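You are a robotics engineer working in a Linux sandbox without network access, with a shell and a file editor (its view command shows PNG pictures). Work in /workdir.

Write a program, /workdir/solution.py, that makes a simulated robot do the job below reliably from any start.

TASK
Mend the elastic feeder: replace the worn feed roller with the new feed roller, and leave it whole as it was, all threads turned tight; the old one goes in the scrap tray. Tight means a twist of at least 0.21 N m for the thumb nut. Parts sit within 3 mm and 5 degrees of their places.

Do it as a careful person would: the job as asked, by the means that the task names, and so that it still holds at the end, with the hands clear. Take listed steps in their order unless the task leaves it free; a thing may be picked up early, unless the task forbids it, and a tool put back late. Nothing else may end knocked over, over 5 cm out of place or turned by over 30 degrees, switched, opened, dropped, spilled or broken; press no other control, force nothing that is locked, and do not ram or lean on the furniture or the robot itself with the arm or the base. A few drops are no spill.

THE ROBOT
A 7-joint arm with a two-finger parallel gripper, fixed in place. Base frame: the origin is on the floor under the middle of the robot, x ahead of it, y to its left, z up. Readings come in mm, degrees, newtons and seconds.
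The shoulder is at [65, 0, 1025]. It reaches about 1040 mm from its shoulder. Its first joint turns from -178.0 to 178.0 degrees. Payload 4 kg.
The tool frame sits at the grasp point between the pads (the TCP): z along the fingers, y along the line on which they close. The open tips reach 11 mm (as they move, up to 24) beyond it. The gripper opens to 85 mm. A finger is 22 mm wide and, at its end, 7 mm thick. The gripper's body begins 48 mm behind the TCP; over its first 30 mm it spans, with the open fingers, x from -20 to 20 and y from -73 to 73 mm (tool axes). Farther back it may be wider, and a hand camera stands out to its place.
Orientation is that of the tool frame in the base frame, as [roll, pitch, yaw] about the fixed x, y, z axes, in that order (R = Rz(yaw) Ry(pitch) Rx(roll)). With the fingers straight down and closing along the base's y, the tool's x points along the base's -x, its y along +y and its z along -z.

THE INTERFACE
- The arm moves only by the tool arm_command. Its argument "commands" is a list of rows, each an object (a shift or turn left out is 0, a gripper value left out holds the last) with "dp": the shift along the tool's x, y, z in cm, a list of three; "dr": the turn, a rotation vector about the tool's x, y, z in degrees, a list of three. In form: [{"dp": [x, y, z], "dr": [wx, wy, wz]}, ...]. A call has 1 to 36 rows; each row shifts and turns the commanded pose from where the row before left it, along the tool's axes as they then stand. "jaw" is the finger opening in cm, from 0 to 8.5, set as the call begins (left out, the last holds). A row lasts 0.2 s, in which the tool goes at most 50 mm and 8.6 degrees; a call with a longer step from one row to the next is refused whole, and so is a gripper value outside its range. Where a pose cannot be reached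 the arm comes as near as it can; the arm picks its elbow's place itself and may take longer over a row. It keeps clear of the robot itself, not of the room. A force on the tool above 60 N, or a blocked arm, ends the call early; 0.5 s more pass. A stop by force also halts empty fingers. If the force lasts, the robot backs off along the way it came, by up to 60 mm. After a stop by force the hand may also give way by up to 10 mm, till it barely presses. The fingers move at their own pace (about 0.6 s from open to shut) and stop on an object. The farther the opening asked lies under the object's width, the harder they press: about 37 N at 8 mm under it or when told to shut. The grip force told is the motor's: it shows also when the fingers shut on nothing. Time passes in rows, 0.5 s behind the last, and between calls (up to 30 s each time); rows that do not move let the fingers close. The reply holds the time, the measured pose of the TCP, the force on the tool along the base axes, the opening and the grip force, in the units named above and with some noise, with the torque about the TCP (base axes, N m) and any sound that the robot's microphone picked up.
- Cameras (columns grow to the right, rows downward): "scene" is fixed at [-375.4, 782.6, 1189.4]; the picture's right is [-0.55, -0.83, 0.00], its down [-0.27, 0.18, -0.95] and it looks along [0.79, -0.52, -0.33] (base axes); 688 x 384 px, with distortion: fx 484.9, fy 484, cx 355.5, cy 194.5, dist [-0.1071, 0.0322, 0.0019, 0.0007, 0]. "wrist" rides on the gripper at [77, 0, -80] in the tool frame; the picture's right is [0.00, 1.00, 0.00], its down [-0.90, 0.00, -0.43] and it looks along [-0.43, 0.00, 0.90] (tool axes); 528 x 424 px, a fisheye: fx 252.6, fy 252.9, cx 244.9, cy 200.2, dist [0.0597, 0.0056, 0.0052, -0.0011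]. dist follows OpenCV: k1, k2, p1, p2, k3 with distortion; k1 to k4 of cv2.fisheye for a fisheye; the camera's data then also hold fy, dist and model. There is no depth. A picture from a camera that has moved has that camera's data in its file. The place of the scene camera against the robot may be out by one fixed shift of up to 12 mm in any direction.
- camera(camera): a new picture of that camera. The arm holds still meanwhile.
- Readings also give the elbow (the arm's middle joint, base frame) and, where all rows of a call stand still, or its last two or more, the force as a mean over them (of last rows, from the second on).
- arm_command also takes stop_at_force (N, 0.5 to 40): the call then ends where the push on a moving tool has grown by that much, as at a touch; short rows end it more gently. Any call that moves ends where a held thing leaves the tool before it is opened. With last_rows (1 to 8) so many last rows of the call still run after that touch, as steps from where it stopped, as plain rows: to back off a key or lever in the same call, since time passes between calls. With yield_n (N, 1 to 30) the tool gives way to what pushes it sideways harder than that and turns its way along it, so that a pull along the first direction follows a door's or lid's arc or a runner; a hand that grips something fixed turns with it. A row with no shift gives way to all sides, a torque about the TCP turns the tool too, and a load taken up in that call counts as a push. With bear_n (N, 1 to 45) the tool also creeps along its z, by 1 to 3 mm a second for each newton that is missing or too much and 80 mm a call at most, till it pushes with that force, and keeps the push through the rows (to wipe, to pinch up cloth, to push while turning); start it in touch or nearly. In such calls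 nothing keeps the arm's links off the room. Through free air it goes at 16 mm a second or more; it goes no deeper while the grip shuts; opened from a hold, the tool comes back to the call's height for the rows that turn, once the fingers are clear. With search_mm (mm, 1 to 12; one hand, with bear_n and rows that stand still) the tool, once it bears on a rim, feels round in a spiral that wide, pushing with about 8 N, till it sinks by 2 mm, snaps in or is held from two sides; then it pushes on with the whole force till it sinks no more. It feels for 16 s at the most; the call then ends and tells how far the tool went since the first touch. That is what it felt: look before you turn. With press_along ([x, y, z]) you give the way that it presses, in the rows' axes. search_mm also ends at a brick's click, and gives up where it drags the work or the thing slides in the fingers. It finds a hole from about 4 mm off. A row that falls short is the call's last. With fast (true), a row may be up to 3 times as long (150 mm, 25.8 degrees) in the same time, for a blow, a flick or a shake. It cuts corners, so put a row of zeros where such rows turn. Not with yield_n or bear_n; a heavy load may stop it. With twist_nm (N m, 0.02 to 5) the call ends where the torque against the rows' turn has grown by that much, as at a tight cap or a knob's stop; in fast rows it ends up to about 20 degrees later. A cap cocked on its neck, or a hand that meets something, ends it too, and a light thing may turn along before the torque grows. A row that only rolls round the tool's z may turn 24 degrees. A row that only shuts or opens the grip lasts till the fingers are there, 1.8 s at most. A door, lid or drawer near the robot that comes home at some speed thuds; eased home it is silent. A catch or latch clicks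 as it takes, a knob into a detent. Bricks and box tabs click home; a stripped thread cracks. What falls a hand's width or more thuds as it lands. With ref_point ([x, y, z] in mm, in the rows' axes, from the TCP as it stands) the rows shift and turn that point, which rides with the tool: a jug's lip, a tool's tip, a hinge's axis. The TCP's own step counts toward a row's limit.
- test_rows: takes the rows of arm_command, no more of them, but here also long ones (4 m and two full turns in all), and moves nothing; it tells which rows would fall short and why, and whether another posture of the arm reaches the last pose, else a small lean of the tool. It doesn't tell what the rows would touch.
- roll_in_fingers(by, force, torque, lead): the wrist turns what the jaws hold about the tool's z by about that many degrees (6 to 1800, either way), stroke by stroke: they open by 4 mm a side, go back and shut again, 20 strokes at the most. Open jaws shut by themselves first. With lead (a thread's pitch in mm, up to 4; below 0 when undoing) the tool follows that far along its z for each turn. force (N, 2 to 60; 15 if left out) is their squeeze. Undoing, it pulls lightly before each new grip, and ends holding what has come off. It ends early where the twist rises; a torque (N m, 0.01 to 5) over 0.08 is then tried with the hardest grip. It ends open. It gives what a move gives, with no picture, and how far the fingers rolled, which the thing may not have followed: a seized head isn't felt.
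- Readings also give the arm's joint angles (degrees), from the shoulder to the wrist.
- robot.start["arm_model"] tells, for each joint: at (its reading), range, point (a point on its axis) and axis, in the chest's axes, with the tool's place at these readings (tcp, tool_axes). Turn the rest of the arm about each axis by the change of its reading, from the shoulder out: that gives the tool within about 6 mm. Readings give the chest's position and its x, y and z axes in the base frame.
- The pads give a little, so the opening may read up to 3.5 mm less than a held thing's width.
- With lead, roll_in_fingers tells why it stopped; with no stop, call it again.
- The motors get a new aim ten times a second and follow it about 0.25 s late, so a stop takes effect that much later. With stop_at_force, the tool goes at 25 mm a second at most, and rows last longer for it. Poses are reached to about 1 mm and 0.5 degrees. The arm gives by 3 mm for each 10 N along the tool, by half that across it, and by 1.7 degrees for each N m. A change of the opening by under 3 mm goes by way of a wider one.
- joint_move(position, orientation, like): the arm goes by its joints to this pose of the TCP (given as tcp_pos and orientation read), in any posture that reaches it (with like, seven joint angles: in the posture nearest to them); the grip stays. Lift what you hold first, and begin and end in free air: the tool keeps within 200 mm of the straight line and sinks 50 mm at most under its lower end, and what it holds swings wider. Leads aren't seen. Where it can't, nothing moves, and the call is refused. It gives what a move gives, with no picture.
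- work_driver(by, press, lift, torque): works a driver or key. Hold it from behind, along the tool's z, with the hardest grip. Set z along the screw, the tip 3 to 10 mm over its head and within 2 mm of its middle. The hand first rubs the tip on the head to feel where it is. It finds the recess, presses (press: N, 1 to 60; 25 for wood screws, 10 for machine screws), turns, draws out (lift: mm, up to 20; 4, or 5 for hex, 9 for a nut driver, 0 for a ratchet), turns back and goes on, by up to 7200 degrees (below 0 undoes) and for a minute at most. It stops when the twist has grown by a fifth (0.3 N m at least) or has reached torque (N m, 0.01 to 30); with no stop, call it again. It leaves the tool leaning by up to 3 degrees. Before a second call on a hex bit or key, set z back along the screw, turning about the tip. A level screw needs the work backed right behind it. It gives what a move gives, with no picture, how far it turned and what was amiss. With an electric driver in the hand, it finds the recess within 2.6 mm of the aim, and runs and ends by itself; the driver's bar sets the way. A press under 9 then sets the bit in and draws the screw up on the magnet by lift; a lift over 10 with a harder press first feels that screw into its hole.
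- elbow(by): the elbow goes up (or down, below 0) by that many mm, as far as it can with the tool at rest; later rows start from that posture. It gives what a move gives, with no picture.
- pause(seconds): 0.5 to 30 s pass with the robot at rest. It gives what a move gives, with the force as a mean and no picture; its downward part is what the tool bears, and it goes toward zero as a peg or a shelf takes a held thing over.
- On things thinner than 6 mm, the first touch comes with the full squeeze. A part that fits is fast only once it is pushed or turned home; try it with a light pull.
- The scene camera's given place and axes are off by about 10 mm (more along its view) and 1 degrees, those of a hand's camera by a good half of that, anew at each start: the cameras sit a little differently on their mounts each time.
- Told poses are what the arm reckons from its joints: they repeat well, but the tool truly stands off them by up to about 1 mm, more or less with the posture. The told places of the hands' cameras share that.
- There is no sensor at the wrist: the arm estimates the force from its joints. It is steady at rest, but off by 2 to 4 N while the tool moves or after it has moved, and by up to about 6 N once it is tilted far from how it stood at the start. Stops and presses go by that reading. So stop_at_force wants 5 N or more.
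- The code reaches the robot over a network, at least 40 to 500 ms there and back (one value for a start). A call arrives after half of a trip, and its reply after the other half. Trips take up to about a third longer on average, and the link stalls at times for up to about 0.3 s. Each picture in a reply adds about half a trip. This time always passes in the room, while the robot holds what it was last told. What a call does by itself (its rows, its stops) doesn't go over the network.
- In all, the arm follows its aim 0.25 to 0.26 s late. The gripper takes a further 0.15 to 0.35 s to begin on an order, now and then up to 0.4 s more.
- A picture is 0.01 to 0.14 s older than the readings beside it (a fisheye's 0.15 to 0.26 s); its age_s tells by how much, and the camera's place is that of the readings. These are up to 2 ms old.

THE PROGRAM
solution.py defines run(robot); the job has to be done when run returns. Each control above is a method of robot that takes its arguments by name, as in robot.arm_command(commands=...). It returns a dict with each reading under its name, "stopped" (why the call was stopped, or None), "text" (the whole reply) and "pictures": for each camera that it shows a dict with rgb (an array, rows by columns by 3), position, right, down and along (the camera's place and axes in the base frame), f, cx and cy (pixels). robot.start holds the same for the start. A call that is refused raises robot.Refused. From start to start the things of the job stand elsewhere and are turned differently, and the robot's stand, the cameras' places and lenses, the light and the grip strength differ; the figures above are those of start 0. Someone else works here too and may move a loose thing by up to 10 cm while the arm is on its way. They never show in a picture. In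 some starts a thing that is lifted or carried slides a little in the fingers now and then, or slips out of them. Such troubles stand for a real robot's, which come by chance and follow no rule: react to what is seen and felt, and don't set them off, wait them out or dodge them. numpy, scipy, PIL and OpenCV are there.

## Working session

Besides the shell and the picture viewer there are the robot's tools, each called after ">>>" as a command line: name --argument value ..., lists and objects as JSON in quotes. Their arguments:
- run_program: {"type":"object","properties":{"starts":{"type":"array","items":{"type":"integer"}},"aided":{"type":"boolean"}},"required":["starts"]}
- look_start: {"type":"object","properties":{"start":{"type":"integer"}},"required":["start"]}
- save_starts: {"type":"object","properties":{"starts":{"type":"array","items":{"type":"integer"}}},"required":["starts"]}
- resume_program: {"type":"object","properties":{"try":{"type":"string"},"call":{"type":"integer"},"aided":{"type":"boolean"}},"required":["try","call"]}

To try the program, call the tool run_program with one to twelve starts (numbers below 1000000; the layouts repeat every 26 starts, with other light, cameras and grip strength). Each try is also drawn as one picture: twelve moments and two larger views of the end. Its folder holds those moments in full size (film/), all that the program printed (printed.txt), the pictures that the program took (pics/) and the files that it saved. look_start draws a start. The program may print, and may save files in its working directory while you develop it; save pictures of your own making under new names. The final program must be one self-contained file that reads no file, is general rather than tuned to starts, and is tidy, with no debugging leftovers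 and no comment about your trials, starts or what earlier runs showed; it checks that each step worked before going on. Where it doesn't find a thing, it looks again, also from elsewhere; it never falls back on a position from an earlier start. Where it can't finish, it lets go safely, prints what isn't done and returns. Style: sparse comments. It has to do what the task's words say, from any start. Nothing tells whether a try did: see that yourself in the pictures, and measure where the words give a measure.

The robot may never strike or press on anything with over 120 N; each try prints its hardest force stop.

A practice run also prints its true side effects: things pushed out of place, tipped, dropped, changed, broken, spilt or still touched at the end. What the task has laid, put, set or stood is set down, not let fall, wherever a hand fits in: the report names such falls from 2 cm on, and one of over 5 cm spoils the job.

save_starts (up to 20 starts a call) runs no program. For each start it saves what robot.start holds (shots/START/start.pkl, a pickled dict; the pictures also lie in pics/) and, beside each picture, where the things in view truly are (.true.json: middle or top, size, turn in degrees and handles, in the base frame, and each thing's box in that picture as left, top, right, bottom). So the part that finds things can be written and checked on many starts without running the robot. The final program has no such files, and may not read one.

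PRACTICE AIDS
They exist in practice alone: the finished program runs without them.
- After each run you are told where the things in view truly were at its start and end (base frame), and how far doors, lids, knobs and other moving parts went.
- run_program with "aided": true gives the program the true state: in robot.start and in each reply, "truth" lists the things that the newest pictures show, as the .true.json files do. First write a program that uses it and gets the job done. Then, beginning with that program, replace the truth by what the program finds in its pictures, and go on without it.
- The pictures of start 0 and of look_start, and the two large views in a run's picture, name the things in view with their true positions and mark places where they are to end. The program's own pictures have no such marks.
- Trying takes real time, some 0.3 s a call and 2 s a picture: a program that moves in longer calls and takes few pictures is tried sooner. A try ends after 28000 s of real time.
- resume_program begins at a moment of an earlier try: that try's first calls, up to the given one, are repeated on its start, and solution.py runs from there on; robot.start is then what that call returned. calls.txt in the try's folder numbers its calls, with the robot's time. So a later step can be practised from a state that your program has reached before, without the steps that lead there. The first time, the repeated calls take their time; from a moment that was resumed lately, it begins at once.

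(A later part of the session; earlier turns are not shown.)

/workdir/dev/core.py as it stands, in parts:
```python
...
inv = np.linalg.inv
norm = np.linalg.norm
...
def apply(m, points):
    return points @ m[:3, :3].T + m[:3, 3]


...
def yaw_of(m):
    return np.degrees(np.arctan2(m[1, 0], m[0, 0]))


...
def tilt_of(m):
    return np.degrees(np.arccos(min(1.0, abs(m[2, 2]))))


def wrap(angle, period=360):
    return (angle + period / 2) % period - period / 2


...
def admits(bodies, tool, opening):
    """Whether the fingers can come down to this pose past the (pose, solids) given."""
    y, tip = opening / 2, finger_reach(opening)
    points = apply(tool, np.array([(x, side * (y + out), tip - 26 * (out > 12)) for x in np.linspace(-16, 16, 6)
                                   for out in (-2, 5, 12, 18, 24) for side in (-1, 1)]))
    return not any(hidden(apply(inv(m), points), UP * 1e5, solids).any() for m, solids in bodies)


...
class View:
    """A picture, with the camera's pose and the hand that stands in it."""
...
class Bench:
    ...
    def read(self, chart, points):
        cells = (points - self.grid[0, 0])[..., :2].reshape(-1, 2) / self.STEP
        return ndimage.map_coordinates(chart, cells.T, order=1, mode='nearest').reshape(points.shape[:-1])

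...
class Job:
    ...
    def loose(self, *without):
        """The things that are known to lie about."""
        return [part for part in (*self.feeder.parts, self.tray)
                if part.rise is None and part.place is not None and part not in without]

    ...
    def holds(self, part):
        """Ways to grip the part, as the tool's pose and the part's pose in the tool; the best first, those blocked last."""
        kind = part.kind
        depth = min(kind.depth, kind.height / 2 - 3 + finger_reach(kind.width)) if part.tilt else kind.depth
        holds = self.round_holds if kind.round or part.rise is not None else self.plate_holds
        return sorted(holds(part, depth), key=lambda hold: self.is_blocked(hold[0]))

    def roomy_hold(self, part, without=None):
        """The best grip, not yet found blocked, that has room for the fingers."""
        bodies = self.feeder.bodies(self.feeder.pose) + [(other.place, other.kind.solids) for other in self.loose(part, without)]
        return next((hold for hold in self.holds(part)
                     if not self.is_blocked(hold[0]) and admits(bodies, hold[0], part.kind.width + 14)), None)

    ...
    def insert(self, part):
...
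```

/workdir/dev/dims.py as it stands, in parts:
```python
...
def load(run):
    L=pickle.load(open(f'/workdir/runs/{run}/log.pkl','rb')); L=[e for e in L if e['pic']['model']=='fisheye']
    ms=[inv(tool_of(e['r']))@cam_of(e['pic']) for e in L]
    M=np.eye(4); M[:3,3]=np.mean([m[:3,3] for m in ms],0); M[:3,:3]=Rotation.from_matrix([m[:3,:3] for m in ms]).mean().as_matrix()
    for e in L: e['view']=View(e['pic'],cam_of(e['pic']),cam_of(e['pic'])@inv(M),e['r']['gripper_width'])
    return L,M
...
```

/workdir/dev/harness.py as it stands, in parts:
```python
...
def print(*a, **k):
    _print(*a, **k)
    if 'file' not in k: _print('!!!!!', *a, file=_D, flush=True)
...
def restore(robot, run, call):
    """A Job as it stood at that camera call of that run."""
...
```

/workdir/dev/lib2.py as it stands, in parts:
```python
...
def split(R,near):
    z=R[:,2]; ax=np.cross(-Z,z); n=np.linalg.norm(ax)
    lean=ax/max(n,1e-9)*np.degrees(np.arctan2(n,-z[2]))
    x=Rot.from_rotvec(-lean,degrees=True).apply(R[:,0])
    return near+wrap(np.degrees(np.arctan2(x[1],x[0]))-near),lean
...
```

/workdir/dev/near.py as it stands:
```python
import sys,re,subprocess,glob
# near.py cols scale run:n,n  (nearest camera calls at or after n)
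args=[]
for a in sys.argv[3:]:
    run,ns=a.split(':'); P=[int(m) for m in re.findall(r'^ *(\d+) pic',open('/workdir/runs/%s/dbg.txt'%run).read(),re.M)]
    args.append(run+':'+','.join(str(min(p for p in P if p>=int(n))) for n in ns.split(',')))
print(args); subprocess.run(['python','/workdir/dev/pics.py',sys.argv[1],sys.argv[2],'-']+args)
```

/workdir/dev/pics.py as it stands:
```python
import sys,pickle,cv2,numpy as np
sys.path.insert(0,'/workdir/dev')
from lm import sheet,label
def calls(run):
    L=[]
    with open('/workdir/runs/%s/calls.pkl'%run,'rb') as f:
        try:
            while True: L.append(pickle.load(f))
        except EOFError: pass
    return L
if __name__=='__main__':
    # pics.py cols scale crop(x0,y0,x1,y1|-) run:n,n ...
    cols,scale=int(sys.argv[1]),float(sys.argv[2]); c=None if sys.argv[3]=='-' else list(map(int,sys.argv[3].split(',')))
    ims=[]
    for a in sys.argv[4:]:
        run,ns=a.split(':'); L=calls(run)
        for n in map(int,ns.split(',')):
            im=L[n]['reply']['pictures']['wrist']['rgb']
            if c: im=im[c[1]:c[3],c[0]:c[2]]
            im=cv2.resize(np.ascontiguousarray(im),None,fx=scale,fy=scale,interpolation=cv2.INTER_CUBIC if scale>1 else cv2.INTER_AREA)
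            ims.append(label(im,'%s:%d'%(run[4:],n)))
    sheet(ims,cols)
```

```bash
cd /workdir; tail -c +29001 src/g_job.py
```

```text
)
        nut.rise = 0.0
        self.release(NUT.width)
        return tight

    # -- the feeder as a whole

    def slide_feeder(self, shift):
        arm, feeder = self.arm, self.feeder
        along, tips, width = (BESIDE_WHEEL, 52, 52) if feeder.bearing.seated else (20.5, 30, 40)
        self.watch_feeder(along)
        tool = hand(apply(feeder.pose, np.array([along, 0, tips + finger_reach(width)])), self.work_yaw())
        self.travel(tool[:3, 3], self.work_yaw(), jaw=(width + 14) / 10)
        self.reach_down(tool)
        arm.grip(width)
        before = feeder.pose
        arm.go(pose(shift * (1 + DRAG / norm(shift))) @ tool, step=4, rest=2, stop_at_force=40)
        moved = pose((arm.tool - tool)[:3, 3] * (1, 1, 0))
        feeder.pose = moved @ before
        arm.go(moved @ tool, step=4)
        self.release(width)
        self.watch_feeder(along)
        self.pulled += (feeder.pose - before)[:3, 3]

    def bring_near(self):
        """Slides the feeder closer where a nut is too far off for the fingers to stand straight over it."""
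        posts = [(self.feeder.pose @ nut.seat)[:3, 3] for nut in self.feeder.nuts]
        if max(gap(post, SHOULDER) for post in posts) > REACH:
            shifts = ground_grid((0, 0), 140, 4).reshape(-1, 3)
            far = np.max([norm((post + shifts - SHOULDER)[:, :2], axis=1) for post in posts], 0)
            crowding = self.bench.crowding(self.bench.room(self.obstacles()[2:]), self.feeder.pose[:3, 3] + shifts,
                                           yaw_of(self.feeder.pose), part_discs(BASE))
            self.slide_feeder(shifts[np.argmin(norm(shifts, axis=1) + 0.1 * crowding + 1e6 * (far > REACH - 8))])

    # -- the steps

    def recover(self):
        """Ends with the hand empty, at carrying height."""
        arm, part = self.arm, self.held
        if part and arm.holding is None:
            part.place = upright(np.r_[arm.tool[:2, 3], self.bench.level], yaw_of(arm.tool))
            part.tilt, part.fell = 0.0, True
        elif part and self.rise(step=5, stop_at_force=20):
            return self.park(part)
        elif part:
            self.lower(raised(arm.aim, self.bench.level + part.kind.depth - arm.aim[2, 3]))
        self.release(min(max(arm.width, part.kind.width if part else 0), 66))

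    def repeat(self, name, step):
        """Tries a step, which tells whether it finds the work done, till it does."""
        mishap, self.wary, self.mishaps = None, False, []
        for _ in range(TRIES):
            try:
                if mishap:
                    self.recover()
                    mishap = None
                if step():
                    return
            except Mishap as error:
                mishap, self.wary = error, True
                self.mishaps.append((error, self.arm.tool))
                print(f'{name}: {mishap}; trying again')
        raise Failed(f'the {name} cannot be brought to its place')

    def transfer(self, part, put, done):
        def step():
            self.bring_near()
            self.locate(part)
            fell, part.fell = part.fell, False
            if done(part) and (put == self.park or not fell):
                return True
            hold = self.gain_hold(part)
            if hold:
                self.pick(part, hold)
                (self.park if part.tilt else put)(part)

        self.repeat(part.name, step)

    def fasten(self, nut):
        tight = False

        def step():
            nonlocal tight
            if tight:
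                self.locate(nut)
                if nut.seated:
                    return True
                tight = False
                if nut.rise is not None:
                    self.pick(nut, self.holds(nut)[0])
                    self.insert(nut)
            self.transfer(nut, self.insert, lambda part: part.rise is not None and part.rise < NUT_FREE + 3.5)
            tight = self.screw(nut)

        self.repeat(nut.name, step)

    def put_back(self):
        for _ in range(3):
            if norm(self.pulled) > 2:
                self.slide_feeder(-self.pulled)
        return norm(self.pulled) < 12

    def prepare(self):
        arm, feeder = self.arm, self.feeder
        arm.jaws(0)
        middle = mat_azimuth(self.robot.start)
        wide = find_feeder(arm, feeder, middle)
        close = calibrate(arm, feeder)
        for view in wide:
            view.camera = view.tool @ arm.mount
        self.across, self.bench = along_feeder(feeder), Bench(feeder.pose[:3, 3], wide + close)
        self.bench.mark(extent(BASE, feeder.pose, 10), True)
        for part in (self.tray, feeder.new):
            for sweep in (None, *SWEEPS):
                wide += survey(arm, middle, *sweep) if sweep else []
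                part.place = next(self.seek(part, wide), None)
                if part.place is not None:
                    break
            else:
                raise Failed(f'the {part.name} is not to be found')
            self.bench.mark(extent(part.kind, part.place, 10), True)
        self.locate(feeder.new)

    def steps(self):
        feeder = self.feeder
        steps = [('find the feeder, the new roller and the tray', self.prepare)]
        steps += [(f'take off the {part.name}', partial(self.transfer, part, self.park, self.is_parked))
                  for part in feeder.stack]
        steps += [('put the worn roller in the tray', partial(self.transfer, feeder.worn, self.scrap, self.is_seen_scrapped))]
        for part in (feeder.new, *reversed(feeder.stack)):
            fit = partial(self.transfer, part, self.insert, lambda part: part.seated)
            steps += [(f'fit the {part.name}', partial(self.fasten, part) if part.kind is NUT else fit)]
        return steps + [('put the feeder back in its place', partial(self.repeat, 'feeder', self.put_back))]

    def withdraw(self):
        arm = self.arm
        if self.bench is not None and (self.held or arm.aim[2, 3] < self.carry_level() - 5):
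            self.recover()
        arm.go(hand(np.r_[arm.aim[:2, 3], max(arm.aim[2, 3], SHOULDER[2] - 60)], yaw_of(arm.aim)), jaw=8.5)


def run(robot):
    job = Job(robot)
    steps = job.steps()
    try:
        while steps:
            steps[0][1]()
            steps.pop(0)
    except (Failed, Mishap, robot.Refused) as error:
        print(f'Stopped: {error}. Not done:', '; '.join(name for name, _ in steps))
    try:
        job.withdraw()
    except (Failed, Mishap, robot.Refused) as error:
        print(f'The hand could not be drawn back: {error}')
    if not steps:
        print('The feeder is mended.')
```

```bash
cd /workdir; cat dev/x_press.py; cat dev/harness.py; cat dev/sub.py; cat dev/x_drop.py; cat dev/story.sh; cat dev/x_multi.py; ls; ls runs 2>/dev/null | tail -20
```

```text
def run(robot):
    R, call, which, shift, N = next_case('press', [('070_start320', 218, 'bearing', (60, 45), 12), ('070_start5164', 361, 'top', (30, -35), 12)])
    job = restore(robot, R, call); f, arm = job.feeder, job.arm; part = getattr(f, which); job.wary = True
    job.locate(part); dbg('# BEFORE', T(job, part.name))
    top = apply(part.place, UP * 8); side = np.sign(apply(inv(f.pose), top)[1])
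    yaw = within_wrist(top, yaw_of(f.pose) + side * 90, 165)
    tool = hand(top + UP * finger_reach(0), yaw)
    job.travel(top, yaw, jaw=0); job.reach_down(raised(tool, 10)); job.lower(raised(tool, -4))
    d = f.pose[:3, :3] @ np.array([shift[0], side * abs(shift[1]), 0])
    n = int(norm(d) / 3); row = {'dp': (arm.aim[:3, :3].T @ d / n / 10).tolist(), 'dr': [0, 0, 0]}
    r = SPY.arm_command(commands=[STILL] * 3 + [row] * n + [STILL], bear_n=N); dbg(r['text'][:600]); arm.note(r, True)
    job.rise(); job.locate(part); dbg('# AFTER', T(job, part.name))


# ======== development harness
import pickle as _pk, sys as _sys, time as _time, traceback as _tb, os as _os
_D = open('dbg.txt', 'w'); _L = open('calls.pkl', 'wb'); _T0 = _time.time()
np.set_printoptions(precision=1, suppress=True, linewidth=250)
def dbg(*a): print(*a, file=_D, flush=True)
class Spy:
    def __init__(s, robot, replay=None):
        s.robot, s.Refused, s.n, s.truth, s.old, s.t = robot, robot.Refused, 0, None, [], 0
        s.start = robot.start
        if replay:
            with open(replay[0], 'rb') as f: s.old = [_pk.load(f) for _ in range(replay[1] + 1)]
            s.start = s.old.pop(0)['reply']
        _pk.dump(dict(name='start', reply=s.start), _L)
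    def __getattr__(s, name):
        def call(**kw):
            s.n += 1
            who = [f.name for f in _tb.extract_stack()[:-1] if f.name[0] not in '<_' and f.name not in ('run', 'go', 'w', 'repeat', 'step', 'transfer', 'call')][-3:]
            if s.old:
                e = s.old.pop(0); r = e['reply']
                if e['name'] != name: dbg('REPLAY MISMATCH', e['name'], name)
            else: r = getattr(s.robot, name)(**kw)
            if name == 'camera': s.truth = r.get('truth')
            J = globals().get('JOB')
            st = dict(tool=J.arm.tool, mount=J.arm.mount, width=J.arm.width, feeder=J.feeder.pose, parts=[(p.rise, p.place) for p in J.feeder.parts], held=J.held and J.feeder.parts.index(J.held), grasp=J.grasp) if J and name == 'camera' else None
            _pk.dump(dict(name=name, kw=kw, reply=r, who=who, state=st), _L); _L.flush()
            if name == 'camera': dbg('%3d' % s.n, 'pic', '/'.join(who))
            else:
                o = ' '.join('%s=%s' % (k, len(v) if k == 'commands' else np.round(v, 2)) for k, v in kw.items() if k not in ('like', 'orientation', 'position', 'press_along'))
                x = {k: v for k, v in r.items() if k not in ('stopped', 'text', 'time', 'tcp_pos', 'orientation', 'wrist_force', 'ft_torque', 'gripper_width', 'grip_force', 'joint angles', 'elbow', 'chest position', 'chest axes', 'truth', 'pictures', 'mean force') and 'joints allow' not in k and 'stopped' not in k}
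                dbg('%3d' % s.n, '%.0f' % r['time'], '/'.join(who), o.replace('commands', 'n').replace('stop_at_force', 'sf'), r['tcp_pos'], r['orientation'], 'F', r['wrist_force'], 'w', r['gripper_width'], 'j7 %.0f' % r['joint angles'][6], (r['stopped'] or '')[:120], x or '', 'OOR' if 'out of reach' in r['text'] else '')
            return r
        return call
_best_of = best_of; LASTQ = [0]
def best_of(found):
    r = _best_of(found)
    if r[0] is not None: LASTQ[1:] = LASTQ[:1]; LASTQ[0] = r[1]
    return r
def _truth(name, place):
    name = name.replace('new ', '')
    l = [t for t in SPY.truth or [] if t['name'] == name and 'centre' in t]
    if not l: return ''
    t = min(l, key=lambda t: norm(np.array(t['centre']) - place[:3, 3]))
    return 'true %s err %s yaw %s/%.1f tilt %s' % (t['centre'], place[:3, 3] + place[:3, 2] * t['size'][2] / 2 - t['centre'] if t['tilt'] < 2 else '-', t['yaw'], yaw_of(place), t['tilt'])
def _wrap(owner, name, after):
    f = getattr(owner, name) if owner else globals()[name]
    def w(*a, **k):
        t = _time.time(); r = f(*a, **k); s = after(r, *a)
        if s is not None: dbg('     #', name, s, '(%.0fs)' % (_time.time() - t) if _time.time() - t > 3 else '')
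        return r
    setattr(owner, name, w) if owner else globals().__setitem__(name, w)
_wrap(Job, 'recognise', lambda r, j, v, p: '%s q%.2f %s' % (p.name, LASTQ[0], 'NONE' if r is None else '%s %s' % (r[:3, 3], _truth(p.name, r))))
_ranked = ranked
def ranked(found, least):
    out = []
    for p, q in sorted(found, key=lambda s: -s[1]):
        if all(norm(p[:3, 3] - o[:3, 3]) > 6 for o, _ in out): out.append((p, q))
    dbg('     # ranked', least, ['%s %.0f q%.2f' % (p[:3, 3].round(), tilt_of(p), q) for p, q in out[:2]])
    return _ranked(found, least)
_wrap(Job, 'find_near', lambda r, j, p: '%s %s rise %s tilt %.0f %s' % (r, p.name, p.rise, p.tilt, _truth(p.name, j.feeder.place_of(p))) if not r or p.tilt or p.fell or j.wary else None)
_wrap(Job, 'see_grasp', lambda r, j, v: '%s q%.2f off %s rot %s %s' % (j.held.name, LASTQ[1], j.grasp[:3, 3] - UP * j.held.kind.depth, turn_of(DOWN @ j.grasp), _truth(j.held.name, v.tool @ j.grasp)))
_wrap(Job, 'track', lambda r, j, v: '%s q%.2f %s %.1f %s' % (r, j.feeder.fit(v, j.feeder.pose, j.in_hand())[1], j.feeder.pose[:3, 3], yaw_of(j.feeder.pose), _truth('elastic feeder base', j.feeder.pose)))
_wrap(Job, 'gain_hold', lambda r, j, p: 'MADE ROOM' if r is None else 'along %.0f' % r[1][0, 3] if abs(r[1][0, 3]) > 5 else None)
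_wrap(Job, 'lower', lambda r, j, t: 'left %.1f' % r)
_wrap(Bench, 'passable', lambda r, *a: None if r else 'NO')
_wrap(Bench, 'spot', lambda r, b, k, *a: '%s %.0f cost %.0f' % (r[:3, 3], yaw_of(r), -LASTQ[0]))
_wrap(None, 'fit_mount', lambda r, a, f, *x: 'q%.2f mount %s feeder %s %.1f %s' % (r, a.mount[:3, 3], f.pose[:3, 3], yaw_of(f.pose), _truth('elastic feeder base', f.pose)))
_wrap(None, 'sight_feeder', lambda r, *a: 'q%.2f %s' % (r[1], None if r[0] is None else r[0][:3, 3]))
_wrap(None, 'mat_azimuth', lambda r, *a: '%.0f' % r)
_init = Job.__init__
def _job_init(s, robot):
    global JOB
    _init(s, robot); JOB = s
Job.__init__ = _job_init
_steps = Job.steps
def _job_steps(s):
    def logged(name, f):
        def w():
            dbg('=====', name, 'real %.0f' % (_time.time() - _T0)); f()
            if f == s.prepare: _pk.dump((s.bench.level, s.bench.grid[0, 0], s.bench.free, s.bench.inside, s.feeder.pose, s.feeder.new.place, s.tray.place), open('bench.pkl', 'wb'))
        return w
    return [(n, logged(n, f)) for n, f in EDIT(s, _steps(s))]
Job.steps = _job_steps
_print = print
def print(*a, **k):
    _print(*a, **k)
    if 'file' not in k: _print('!!!!!', *a, file=_D, flush=True)
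_run = run
REPLAY = None
def EDIT(job, steps): return steps
def run(robot):
    global SPY
    SPY = Spy(robot, REPLAY)
    try: _run(SPY)
    except Exception: dbg(_tb.format_exc()); raise
def rebuild(run, L=None):
    """The bench of that run as the present code maps it."""
    level, _, free, inside, pose0, new, tray = _pk.load(open('/workdir/runs/%s/bench.pkl' % run, 'rb'))
    views = []
    with open('/workdir/runs/%s/calls.pkl' % run, 'rb') as f:
        while True:
            e = _pk.load(f)
            if e['name'] != 'camera': continue
            if 'vantages' in e['who']: mount = e['state']['mount']; break
            if 'calibrate' != e['who'][-2]: views.append(e)
    views = [View(e['reply']['pictures']['wrist'], e['state']['tool'] @ mount, e['state']['tool'], e['state']['width']) for e in views]
    b = Bench(pose0[:3, 3], views)
    for k, p in ((BASE, pose0), (TRAY, tray), (NEW_ROLLER, new)): b.mark(extent(k, p, 10), True)
    return b, tray
def restore(robot, run, call):
    """A Job as it stood at that camera call of that run."""
    global SPY, JOB
    with open('/workdir/runs/%s/calls.pkl' % run, 'rb') as f:
        for _ in range(call + 1): e = _pk.load(f)
    st = e['state']; SPY = Spy(robot); job = Job(SPY); job.arm.mount = st['mount']; job.feeder.pose = st['feeder']
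    for p, (r, pl) in zip(job.feeder.parts, st['parts']): p.rise, p.place = r, pl
    job.bench, job.tray.place = rebuild(run)
    job.across = along_feeder(job.feeder)
    return job
def next_case(name, cases):
    p = '/workdir/dev/case_%s.txt' % name
    n = int(open(p).read()) if _os.path.exists(p) else 0
    open(p, 'w').write(str(n + 1)); dbg("# CASE", n)
    return cases[n]
def T(job, name):
    return ['%s v/z %s tilt %s yaw %.0f' % (t['name'], apply(inv(job.feeder.pose), np.array(t['centre'])).round(), t['tilt'], wrap(t['yaw'] - yaw_of(job.feeder.pose), 180)) for t in SPY.truth or [] if t['name'] == name]
def sub(p,*pairs):
    p='/workdir/src/'+p; s=open(p).read()
    for a,b in pairs:
        assert s.count(a)==1,(s.count(a),a)
        s=s.replace(a,b)
    open(p,'w').write(s)
def between(p,a,b,new):
    p='/workdir/src/'+p; s=open(p).read(); i=s.index(a); j=s.index(b,i) if b else len(s)
    open(p,'w').write(s[:i]+new+s[j:])
import random
_RNG = random.Random(); _DROPPED = set(); _STEP = [0]; DROP_P = 0.35
_travel = Job.travel
def travel(s, point, yaw, above=0.0, **options):
    if s.held and _STEP[0] not in _DROPPED and gap(s.arm.aim[:3, 3], point) > 60:
        _DROPPED.add(_STEP[0])
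        if _RNG.random() < DROP_P:
            s.rise(); arm = s.arm
            target = hand(np.r_[point[:2], s.carry_level()], yaw); way = arm.way(target, 40)
            if s.bench.passable(way, part_discs(s.held.kind, 115)):
                mid = way[_RNG.randrange(1, len(way))]; arm.move(mid, rest=0)
                dbg('     # DROP', s.held.name, 'at', apply(inv(s.feeder.pose), mid[:3, 3]))
                arm.jaws(s.held.kind.width + 6); arm.move(mid, rest=5)
                raise Mishap('it slipped (test)')
    return _travel(s, point, yaw, above, **options)
Job.travel = travel
def EDIT(job, steps):
    _RNG.seed(str(job.robot.start['tcp_pos']) + str(job.robot.start['pictures']['scene']['position']))
    def T(i, f):
        def w(): _STEP[0] = i; f()
        return w if i else f
    return [(n, T(i, f)) for i, (n, f) in enumerate(steps)]
#!/usr/bin/env python3
# story.sh RUN [from] [to]: the notable lines of a run, short
import sys,re,glob
L=open(glob.glob('/workdir/runs/%s*/dbg.txt'%sys.argv[1])[0]).read().split('\n'); a=int(sys.argv[2]) if len(sys.argv)>2 else 0; b=int(sys.argv[3]) if len(sys.argv)>3 else 99999
out='';n='';prev=''
for l in L:
    m=re.match(r' *(\d+) ',l)
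    if m and not l.startswith('     #'): n=m.group(1)
    if n and not a<=int(n)<=b: continue
    s=None
    if 'DROP' in l: s='\n'+l.strip(' #')
    elif '# END' in l: s=re.sub(r"[a-z ]+ v/z","",l[2:])
    elif l.startswith('!!!!!') and 'test' not in l: s='!!%s %s'%(n,l[6:].replace('; trying again','')[:90])
    elif '# ranked' in l: s='q'+'/'.join(re.findall(r'q0(\.\d+)',l))
    elif '# find_near' in l:
        m=re.search(r'find_near (\w+) (.*) rise (\S+) tilt (\d+) ?(?:true (\[.*?\]) err (\S+|\[.*?\]) yaw \S+ tilt (\d+))?',l)
        s='%s@%s r%s t%s/%s%s'%('found' if m.group(1)=='True' else 'NOTFOUND',n,m.group(3)[:4].replace('None','-'),m.group(4),m.group(7),'' if not m.group(6) or m.group(6)=='-' or max(abs(float(x)) for x in m.group(6)[1:-1].split())<2.5 else ' err'+m.group(6))
    elif '# gain_hold' in l: s=l.strip(' #')[10:]
    elif re.search(r'shove n=\d\d',l): s='shove'+(' STOP' if 'stopped' in l else '')
    elif 'topple n=' in l: s='topple'
    elif 'quarter_turn/grip' in l: s='quarter'
    elif 'pick/grip' in l: s='grip%.0f'%float(re.search(r' w ([\d.]+)',l).group(1))
    elif 'feel_down' in l: s='feel'
    elif 'survey/look' in l and int(n)>30: s='survey'
    elif 'Error' in l or 'Traceback' in l: s=l
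    if s and s!=prev: out+=s+'; '; prev=s
print(out)
def run(robot):
    R, call, which, drops = next_case('multi', [
      ('035_start80', 107, 'top', [(40, 25, -30), (0, 0.8, 0), (120, 10, 60), (-40, 25, 30), (2, 3, 0), (0, 0, 90)]),
      ('035_start89', 148, 'bearing', [(0, 38, 0), (12, -55, -20), (30, 20, 35), (-110, 0, 10), (0, 1, 0), (0, -5, 90)]),
      ('035_start80', 121, 'gear', [(-20.5, 1.5, 0), (-20.5, -4, 0), (-10, 20, 0), (-50, 5, 0), (-30, -38, 0), (0, 62, 0), (-85, 10, 0), (-110, 0, 0)]),
      ('035_start89', 163, 'worn', [(-20.5, -6, 0), (20, 5, 0), (0, 20, 0), (0, 62, 0), (-20, 12, 0), (-70, -8, 0)]),
      ('035_start80', 30, 'wheel', [(-20.5, 2, 0), (-20.5, -6, 0), (0, 20, 0), (30, 0, 0), (-30, -38, 0), (0, 62, 0), (-70, 10, 0), (-115, 5, 0)]),
      ('035_start80', 121, 'gear', [(-30, -38, 0), (0, 62, 0), (-85, 10, 0), (-110, 0, 0), (-20, -14, 0), (-20, 30, 0), (-20, -25, 0), (-20, 8, 0)]),
    ])
    job = restore(robot, R, call); f, arm = job.feeder, job.arm
    part = f.gears[0] if which == 'gear' else getattr(f, which)
    first = []; bring = job.bring_near
    def once():
        if first: first.pop(); raise Mishap('test')
        bring()
    job.bring_near = once
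    for u, v, turn in drops:
        dbg('# DROP', (u, v, turn))
        job.pick(part, job.holds(part)[0]); p = apply(f.pose, np.array([u, v, 0.]))
        job.travel(p, job.work_yaw() + turn); arm.jaws(part.kind.width + 6); arm.move(arm.aim, rest=8); first.append(1)
        try: job.transfer(part, job.insert, lambda part: part.seated)
        except Failed as e: print(e); break
        finally: dbg('# END', T(job, part.name))
dev
pics
runs
shots
solution.py
src
start0
068_start185
068_start212
068_start239
069_start266
069_start293
069_start320
069_start347
069_start374
069_start401
069_start428
069_start455
070_start320
070_start5161
070_start5162
070_start5163
070_start5164
070_start5165
070_start5166
070_start5167
071_start320
```

```bash
cd /workdir; for r in 070_start5166 070_start5167 070_start5162 070_start5164; do echo "== $r"; dev/story.sh $r | cut -c1-900; done
```

```text
== 070_start5166
q; survey; q.35; grip44; 
DROP thumb nut at [ -29.4 -101.8  143.9]; q.76/.16; found@91 r- t0/0; grip52; 
DROP top plate at [ 102.4 -141.7  139.9]; q.64/.33; found@145 r- t0/0; grip39; grip40; grip52; 
DROP bearing plate at [-107.2  -29.1  139.9]; q.72/.48; found@198 r- t9/9; along -20; grip52; q.75/.34; found@221 r- t0/0; grip39; grip40; feel; grip52; grip40; 
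DROP gear at [ 132.2 -101.5  142.3]; q.67/.34; found@295 r- t0/0; grip40; feel; found@309 r0.0 t0/0; grip39; 
DROP gear at [  1.5 -91.5 142.3]; q.62/.17; found@328 r- t17/23; grip31; !!332 gear: the fingers did not close on it; q.66/.16; found@343 r- t0/0; !!346 gear: something is in the way of the hand; q.66/.14; found@358 r- t0/0; !!361 gear: something is in the way of the hand; q.64/.15; found@373 r- t0/0; !!376 gear: something is in the way of the hand; q.65/.15; found@389 r- t0/0; !!392 gear: something is in the way of the hand; q.66/.14; found@405 r- t0/0; !!409 gear: something is in the way of the hand; q.65/.15; found@420 r- t0/0; !!423 gear: something is in the way of the hand; q.65/.15; found@435 r- t0/0; grip40; feel; found@449 r0.0 t0/0; grip52; feel; grip30; 
DROP thumb nut at [113.4  -7.3 143.9]; q.75/.25; found@488 r- t0/35; grip30; feel; q.64/.27; found@520 r- t18/180; q.81/.25; found@530 r- t0/0; grip44; MADE ROOM (50s); q.71/.55; found@551 r- t0/180; grip29; !!562 thumb nut: it is upside down; quarter; q.77/.22; found@619 r- t0/0; grip29; found@632 r7.35 t0/0; found@653 r0.0 t0/0; grip29; 
DROP thumb nut at [-34.2 -97.  143.9]; q.74/.15; found@674 r- t0/0; grip29; found@690 r8.38 t0/0; found@711 r0.0 t0/0; grip44; 
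DROP hand wheel at [-58.5 -10.4 142.2]; q.74/.29; found@730 r- t21/20; grip44; q.80/.21; found@750 r- t0/0; grip42; found@763 r0.0 t0/0; !!764 The feeder is mended.; 
== 070_start5167
q.78; q.82/.21; grip44; 
DROP thumb nut at [  8.1 -76.3 143.9]; q.79/.21; found@81 r- t0/0; grip52; grip39; grip40; grip52; grip39; grip52; grip40; grip39; feel; grip52; grip29; 
DROP thumb nut at [ 68.2 -54.2 143.9]; q.70/.20; found@322 r- t0/0; grip29; feel; found@341 r8.33 t0/0; found@366 r0.0 t0/0; grip29; 
DROP thumb nut at [-46.6 -27.  143.9]; q.50/.49; found@387 r- t20/180; !!391 thumb nut: something is in the way of the hand; q.56/.30; found@402 r- t0/180; grip30; q.68/.28; found@427 r- t0/180; grip30; !!434 thumb nut: it is upside down; quarter; q.74/.16; found@490 r- t0/0; grip29; feel; found@505 r9.54 t0/0; found@526 r0.0 t0/0; grip44; 
DROP hand wheel at [-20.5  -0.  142.2]; q.67/.31; found@547 r0.0 t0/0; grip44; found@562 r0.0 t0/0; !!563 The feeder is mended.; 
== 070_start5162
q; q.69/.11; grip44; 
DROP thumb nut at [ 40.7 -39.2 143.9]; q.61/.25; found@110 r- t0/180; grip30; q.71/.26; found@136 r- t0/180; grip52; grip39; grip40; 
DROP gear at [  15.9 -119.5  142.3]; q.80/.18; found@186 r- t16/16; grip40; q.79/.38; found@206 r- t0/0; grip52; grip39; 
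DROP new feed roller at [  41.9 -107.   157.8]; q.41/.36; q.43/.31; NOTFOUND@269 r- t0/53; survey; q.67/.35; q.46/.33; found@291 r- t15/53; grip47; !!295 new feed roller: the fingers did not close on it; q.27/.21; q.11; NOTFOUND@307 r- t15/79; survey; q.29/.27; q.28/.27; q.16; NOTFOUND@327 r- t0/79; q.29/.23; survey; q.41/.35; q.29/.27; q; NOTFOUND@350 r- t0/79; q.26/.25; survey; q.73/.60; q.30/.27; q.28/.18; NOTFOUND@374 r- t0/79; q.28; !!374 Stopped: the new feed roller is not to be found. Not done: fit the new feed roller; fit th; 
== 070_start5164
q; q.36; grip44; 
DROP thumb nut at [-118.7  -92.   143.9]; q.87/.20; found@113 r- t0/0; grip52; 
DROP top plate at [ -3.5 -68.9 139.9]; q.75/.40; found@135 r- t0/0; grip39; grip40; grip52; grip39; grip31; !!211 new feed roller: the fingers did not close on it; q.87/.26; q.85/.24; found@236 r- t0/0; grip40; feel; found@256 r0.0 t0/0; grip52; grip40; 
DROP gear at [ 27.6 -66.  142.3]; q.90; found@299 r- t0/0; grip40; found@312 r0.0 t0/0; grip39; 
DROP gear at [-20.5   0.  142.3]; q.73/.42; found@332 r0.0 t0/0; grip39; found@345 r0.0 t0/0; shove; MADE ROOM (13s); q.72/.41; found@361 r- t0/0; !!364 top plate: something is in the way of the hand; q.74/.41; found@377 r- t0/0; MADE ROOM (12s); q.74/.40; found@393 r- t0/0; MADE ROOM (11s); q.74/.40; found@409 r- t0/0; MADE ROOM (10s); q.74/.41; found@425 r- t0/0; MADE ROOM (11s); q.75/.37; found@441 r- t0/0; MADE ROOM (11s); q.74/.41; found@458 r- t0/0; MADE ROOM (10s); q.75/.37; found@475 r- t0/0; MADE ROOM (10s); q.74/.37; found@491 r- t0/0; MADE ROOM (11s); q.74/.37; found@506 r- t0/0; MADE ROOM (10s); q.74/.37; found@522 r- t0/0; MADE ROOM (11s); q.75/.37; found@538 r- t0/0; MADE ROOM (12s); q.74/.41; found@553 r- t0/0; MADE ROOM (12s); q.74/.40; found@569 r- t0/0; MADE ROOM (12s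); q.74/.36; found@584 r- t0/0; MADE ROOM (14s); !!591 Stopped: the top plate cannot be brought to its p
```

```bash
cd /workdir; awk '$1>=340 && $1<=347 || (f && /^     #/) {print; f=($1>=340 && $1<=347)||f} $1>347 && $1 ~ /^[0-9]+$/ {exit}' runs/070_start5166/dbg.txt | cut -c1-260; grep -E "^(361|376|392|409|423|438) " runs/070_start5166/dbg.txt | cut -c1-200; python dev/near.py 2 1.3 070_start5166:338,343,435 070_start5162:291
```

```text
340 906 travel/travel/move n=3 jaw=5.4 [385.9, -578.5, 886.5] [180.0, 0.1, 43.7] F [0.5, -0.3, -0.5] w 54.0 j7 82   
341 pic vantages/look/look
     # track True q0.59 [ 357.1 -587.4  704.2] -156.7 true [358.0, -588.0, 754.0] err [-0.9  0.6  0.7] yaw -157.0/-156.7 tilt 0 
342 909 travel/travel/move n=7 jaw=5.4 [254.6, -440.9, 886.4] [180.0, 0.2, 43.7] F [0.9, -0.2, -1.1] w 54.0 j7 62   
343 pic vantages/look/look
     # track True q0.62 [ 357.2 -588.2  704.2] -156.6 true [358.0, -588.0, 754.0] err [-0.8 -0.2  0.7] yaw -157.0/-156.6 tilt 0 
     # ranked 0.45 ['[ 329. -516.  705.] 1 q0.66', '[ 393. -475.  700.] 1 q0.16']
     # find_near True gear rise None tilt 0 true [329.0, -516.0, 710.0] err [-0.  -0.1  0.2] yaw 128.0/-6.5 tilt 0 (14s)
344 915 travel/travel/move n=5 [328.2, -515.7, 886.2] [-179.8, -0.1, 83.6] F [-0.8, 1.4, -0.2] w 54.0 j7 109   
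345 917 travel/travel/move n=3 jaw=5.4 [329.0, -516.7, 845.8] [-179.8, 0.1, 83.4] F [1.0, 0.1, 0.0] w 54.0 j7 106   
346 923 pick/reach_down n=24 sf=10 [329.4, -516.1, 739.8] [179.7, 0.3, 83.6] F [1.3, 0.6, 3.2] w 54.0 j7 103 stopped in row 24: the force on the tool changed by as much as was asked; the commanded pose now lies on the row's line,  
347 925 recover/release/open_round n=5 jaw=6.8 [328.5, -516.6, 739.6] [-179.8, 0.1, 83.6] F [0.1, -0.9, -1.3] w 68.0 j7 104   
361 954 pick/reach_down n=24 sf=10 [329.6, -515.4, 740.0] [-179.7, -0.2, 144.8] F [0.6, 0.2, 0.5] w 54.0 j7 164 stopped in row 24: the force on the tool changed by as much as was asked; the commanded 
376 983 pick/reach_down n=24 sf=10 [329.3, -517.8, 739.4] [179.4, 0.1, 59.7] F [0.7, 0.1, 2.8] w 54.5 j7 80 stopped in row 24: the force on the tool changed by as much as was asked; the commanded pose
392 1020 pick/reach_down n=24 sf=10 [328.2, -517.0, 740.0] [-179.6, -0.1, -166.9] F [1.2, 0.3, 1.1] w 54.5 j7 -126 stopped in row 24: the force on the tool changed by as much as was asked; the command
409 1062 pick/reach_down n=24 sf=10 [327.7, -516.8, 739.9] [-179.9, -0.1, 167.1] F [0.1, 0.2, 2.4] w 54.5 j7 -145 stopped in row 24: the force on the tool changed by as much as was asked; the commande
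423 1098 pick/reach_down n=24 sf=10 [328.5, -515.9, 740.0] [179.7, 0.1, 38.1] F [0.6, -1.1, 0.4] w 54.5 j7 62 stopped in row 24: the force on the tool changed by as much as was asked; the commanded po
438 1130 pick/reach_down n=24 sf=10 [329.7, -517.8, 732.1] [179.8, -0.2, -65.6] F [0.6, -0.7, 6.1] w 54.8 j7 -32   
['070_start5166:338,343,435', '070_start5162:291']
```

View /workdir/dev/m.png

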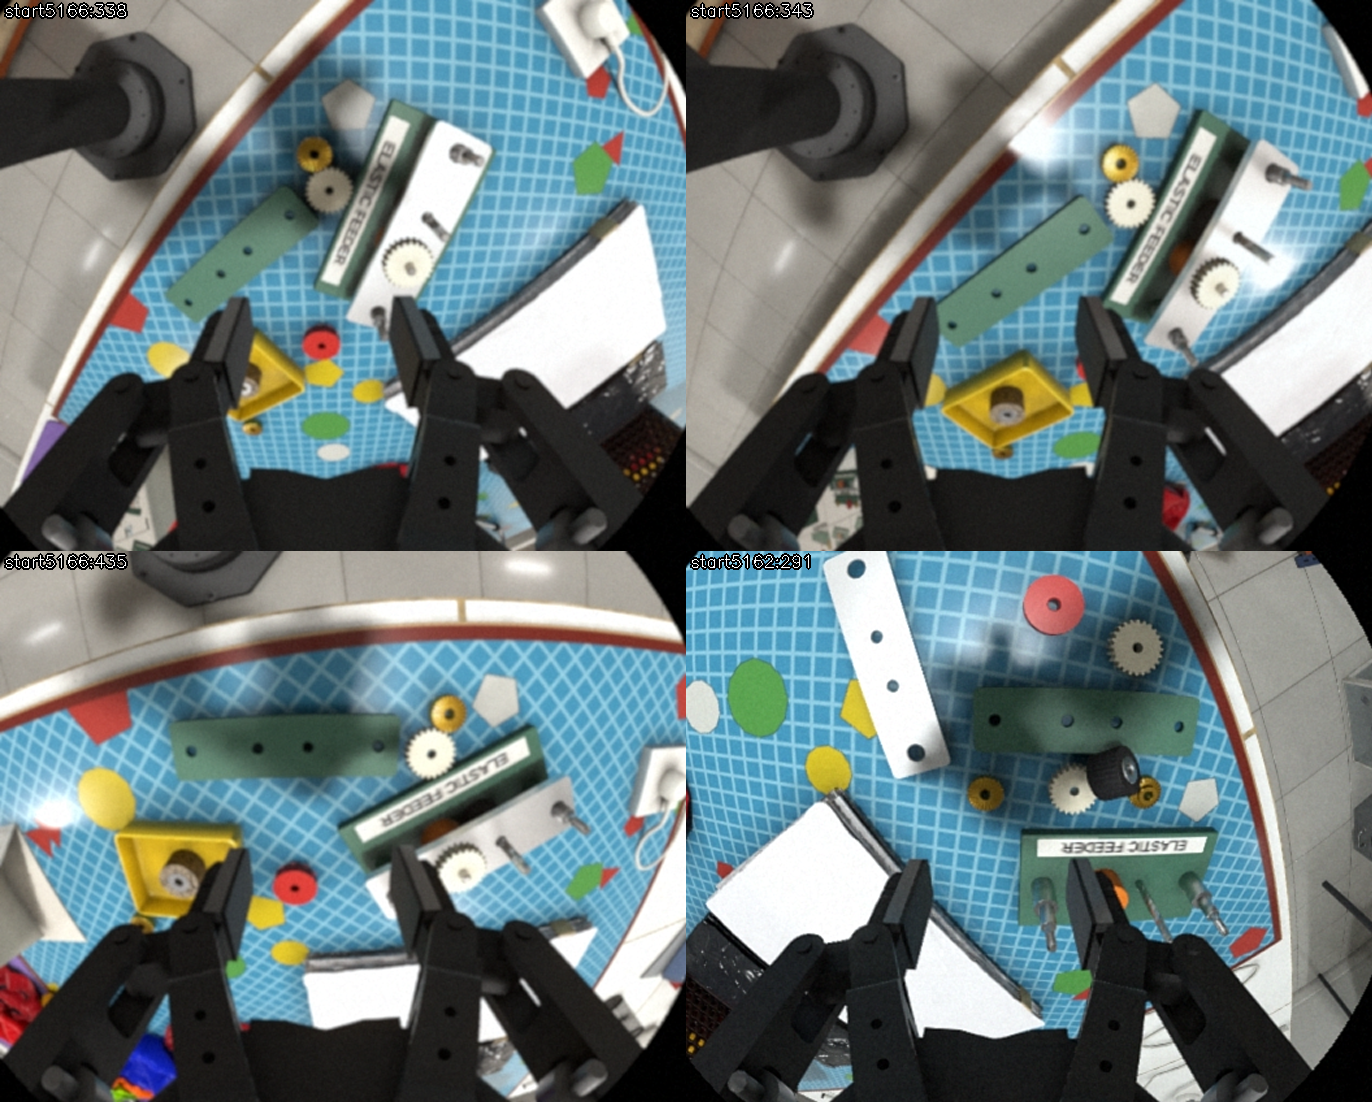

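```bash
cd /workdir; cat > dev/t_state.py <<'E'
import sys,pickle,numpy as np
sys.path.insert(0,'/workdir')
np.set_printoptions(precision=1,suppress=True)
names=['hand wheel','thumb nut','thumb nut','top plate','gear','gear','bearing plate','worn feed roller','feed roller']
for a in sys.argv[1:]:
    run,call=a.split(':'); print(a)
    with open('runs/%s/calls.pkl'%run,'rb') as f:
        for _ in range(int(call)+1): e=pickle.load(f)
    tr=e['reply']['truth']
    for n,(r,p) in zip(names,e['state']['parts']):
        if r is None and p is not None:
            l=[t for t in tr if t['name']==n and 'centre' in t]
            if l:
                t=min(l,key=lambda t:np.linalg.norm(np.array(t['centre'])-p[:3,3])); print('  ',n,p[:3,3],'true-rec',np.array(t['centre'])[:2]-p[:2,3],'tilt',t['tilt'])
E
python dev/t_state.py 070_start5166:343 070_start5162:291 070_start5164:361 070_start5167:387
```

```text
070_start5166:343
   hand wheel [ 196.7 -631.9  704.2] true-rec [ 0.3 -1.1] tilt 0
   thumb nut [ 343.7 -483.   704.2] true-rec [ 0.3 -0. ] tilt 0
   thumb nut [   2.4 -676.1  704.2] true-rec [ 0.6 -0.9] tilt 0
   top plate [ 206.9 -497.3  704.2] true-rec [1.1 0.3] tilt 0
   gear [ 320.8 -509.7  710.3] true-rec [ 8.2 -6.3] tilt 0
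   worn feed roller [  89.3 -602.   708.2] true-rec [ 0.7 -0. ] tilt 0
070_start5162:291
   hand wheel [ 452.5 -203.   703.9] true-rec [0.5 0. ] tilt 0
   thumb nut [ 608.  -227.3  703.9] true-rec [-0.   0.3] tilt 0
   thumb nut [583.4 -88.  703.9] true-rec [0.6 1. ] tilt 180
   top plate [ 532.8 -152.2  703.9] true-rec [0.2 0.2] tilt 0
   gear [ 593.  -157.2  703.9] true-rec [-0.   4.2] tilt 0
   gear [ 467.5 -132.7  703.9] true-rec [ 0.5 -0.3] tilt 0
   bearing plate [ 512.8 -322.1  703.9] true-rec [0.2 0.1] tilt 0
   worn feed roller [ 313.9 -327.8  707.9] true-rec [-0.9  0.8] tilt 0
   feed roller [ 563.2 -124.9  703.9] true-rec [ 4.8 -4.1] tilt 53
070_start5164:361
   hand wheel [719.    8.8 704.3] true-rec [-0.   0.2] tilt 0
   thumb nut [754.2 -57.6 704.3] true-rec [-0.2  0.6] tilt 0
   thumb nut [ 748.2 -107.2  704.3] true-rec [33.8 11.2] tilt 0
   top plate [ 679.  -129.8  704.3] true-rec [-1.   1.8] tilt 0
   worn feed roller [ 394.4 -244.7  708.3] true-rec [-0.4  0.7] tilt 0
070_start5167:387
   hand wheel [ 308.  -335.2  704. ] true-rec [0.  0.2] tilt 0
   thumb nut [ 402.9 -447.8  704. ] true-rec [-21.9  -7.2] tilt 180
   worn feed roller [ 268.9 -712.2  708. ] true-rec [0.1 0.2] tilt 0
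```

```bash
cd /workdir; cat dev/build.py; cat > dev/off.py <<'E'
import sys,os,pickle,importlib.util,subprocess,numpy as np
src=''.join(open('/workdir/src/'+f).read() for f in sorted(os.listdir('/workdir/src')) if f.endswith('.py'))+open('/workdir/dev/harness.py').read()
os.makedirs('/tmp/off',exist_ok=True); os.chdir('/tmp/off')
exec(src)
class Fake:
    class Refused(Exception): pass
def job_at(run,call):
    r=Fake(); r.start=pickle.load(open('/workdir/runs/%s/calls.pkl'%run,'rb'))['reply']
    return restore(r,run,call)
def views_at(job,run,calls):
    out=[]
    with open('/workdir/runs/%s/calls.pkl'%run,'rb') as f:
        for i in range(max(calls)+1):
            e=pickle.load(f)
            if i in calls and e['name']=='camera':
                st=e['state']; out.append(View(e['reply']['pictures']['wrist'],st['tool']@st['mount'],st['tool'],st['width']))
    return out
E
cat > dev/t_h.py <<'E'
exec(open('/workdir/dev/off.py').read())
job=job_at('070_start5166',350); f=job.feeder; g=f.gears[0] if f.gears[0].rise is None else f.gears[1]
print(apply(inv(f.pose),g.place[:3,3]))
bodies=lambda *w: f.bodies(f.pose)+[(o.place,o.kind.solids) for o in job.loose(g,*w)]
for w in ((),(f.nuts[0],),(f.top,),(f.nuts[0],f.top)):
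    print([o.name for o in w],[(round(wrap(yaw_of(h[0])-yaw_of(f.pose))),round(tilt_of(h[0]))) for h in job.holds(g) if admits(bodies(*w),h[0],54)])
print(job.roomy_hold(f.nuts[0]) is not None, job.roomy_hold(f.top) is not None)
E
python dev/t_h.py
```

```text
import glob,sys
code=''.join(open(f).read() for f in sorted(glob.glob('/workdir/src/[a-y]_*.py')))
open('/workdir/dev/core.py','w').write(code)
open('/workdir/solution.py','w').write(code+''.join(open(f).read() for f in sys.argv[1:]))
[ -2.8 -77.5   0. ]
[] []
['thumb nut'] []
['top plate'] []
['thumb nut', 'top plate'] [(90, 0)]
True True
```

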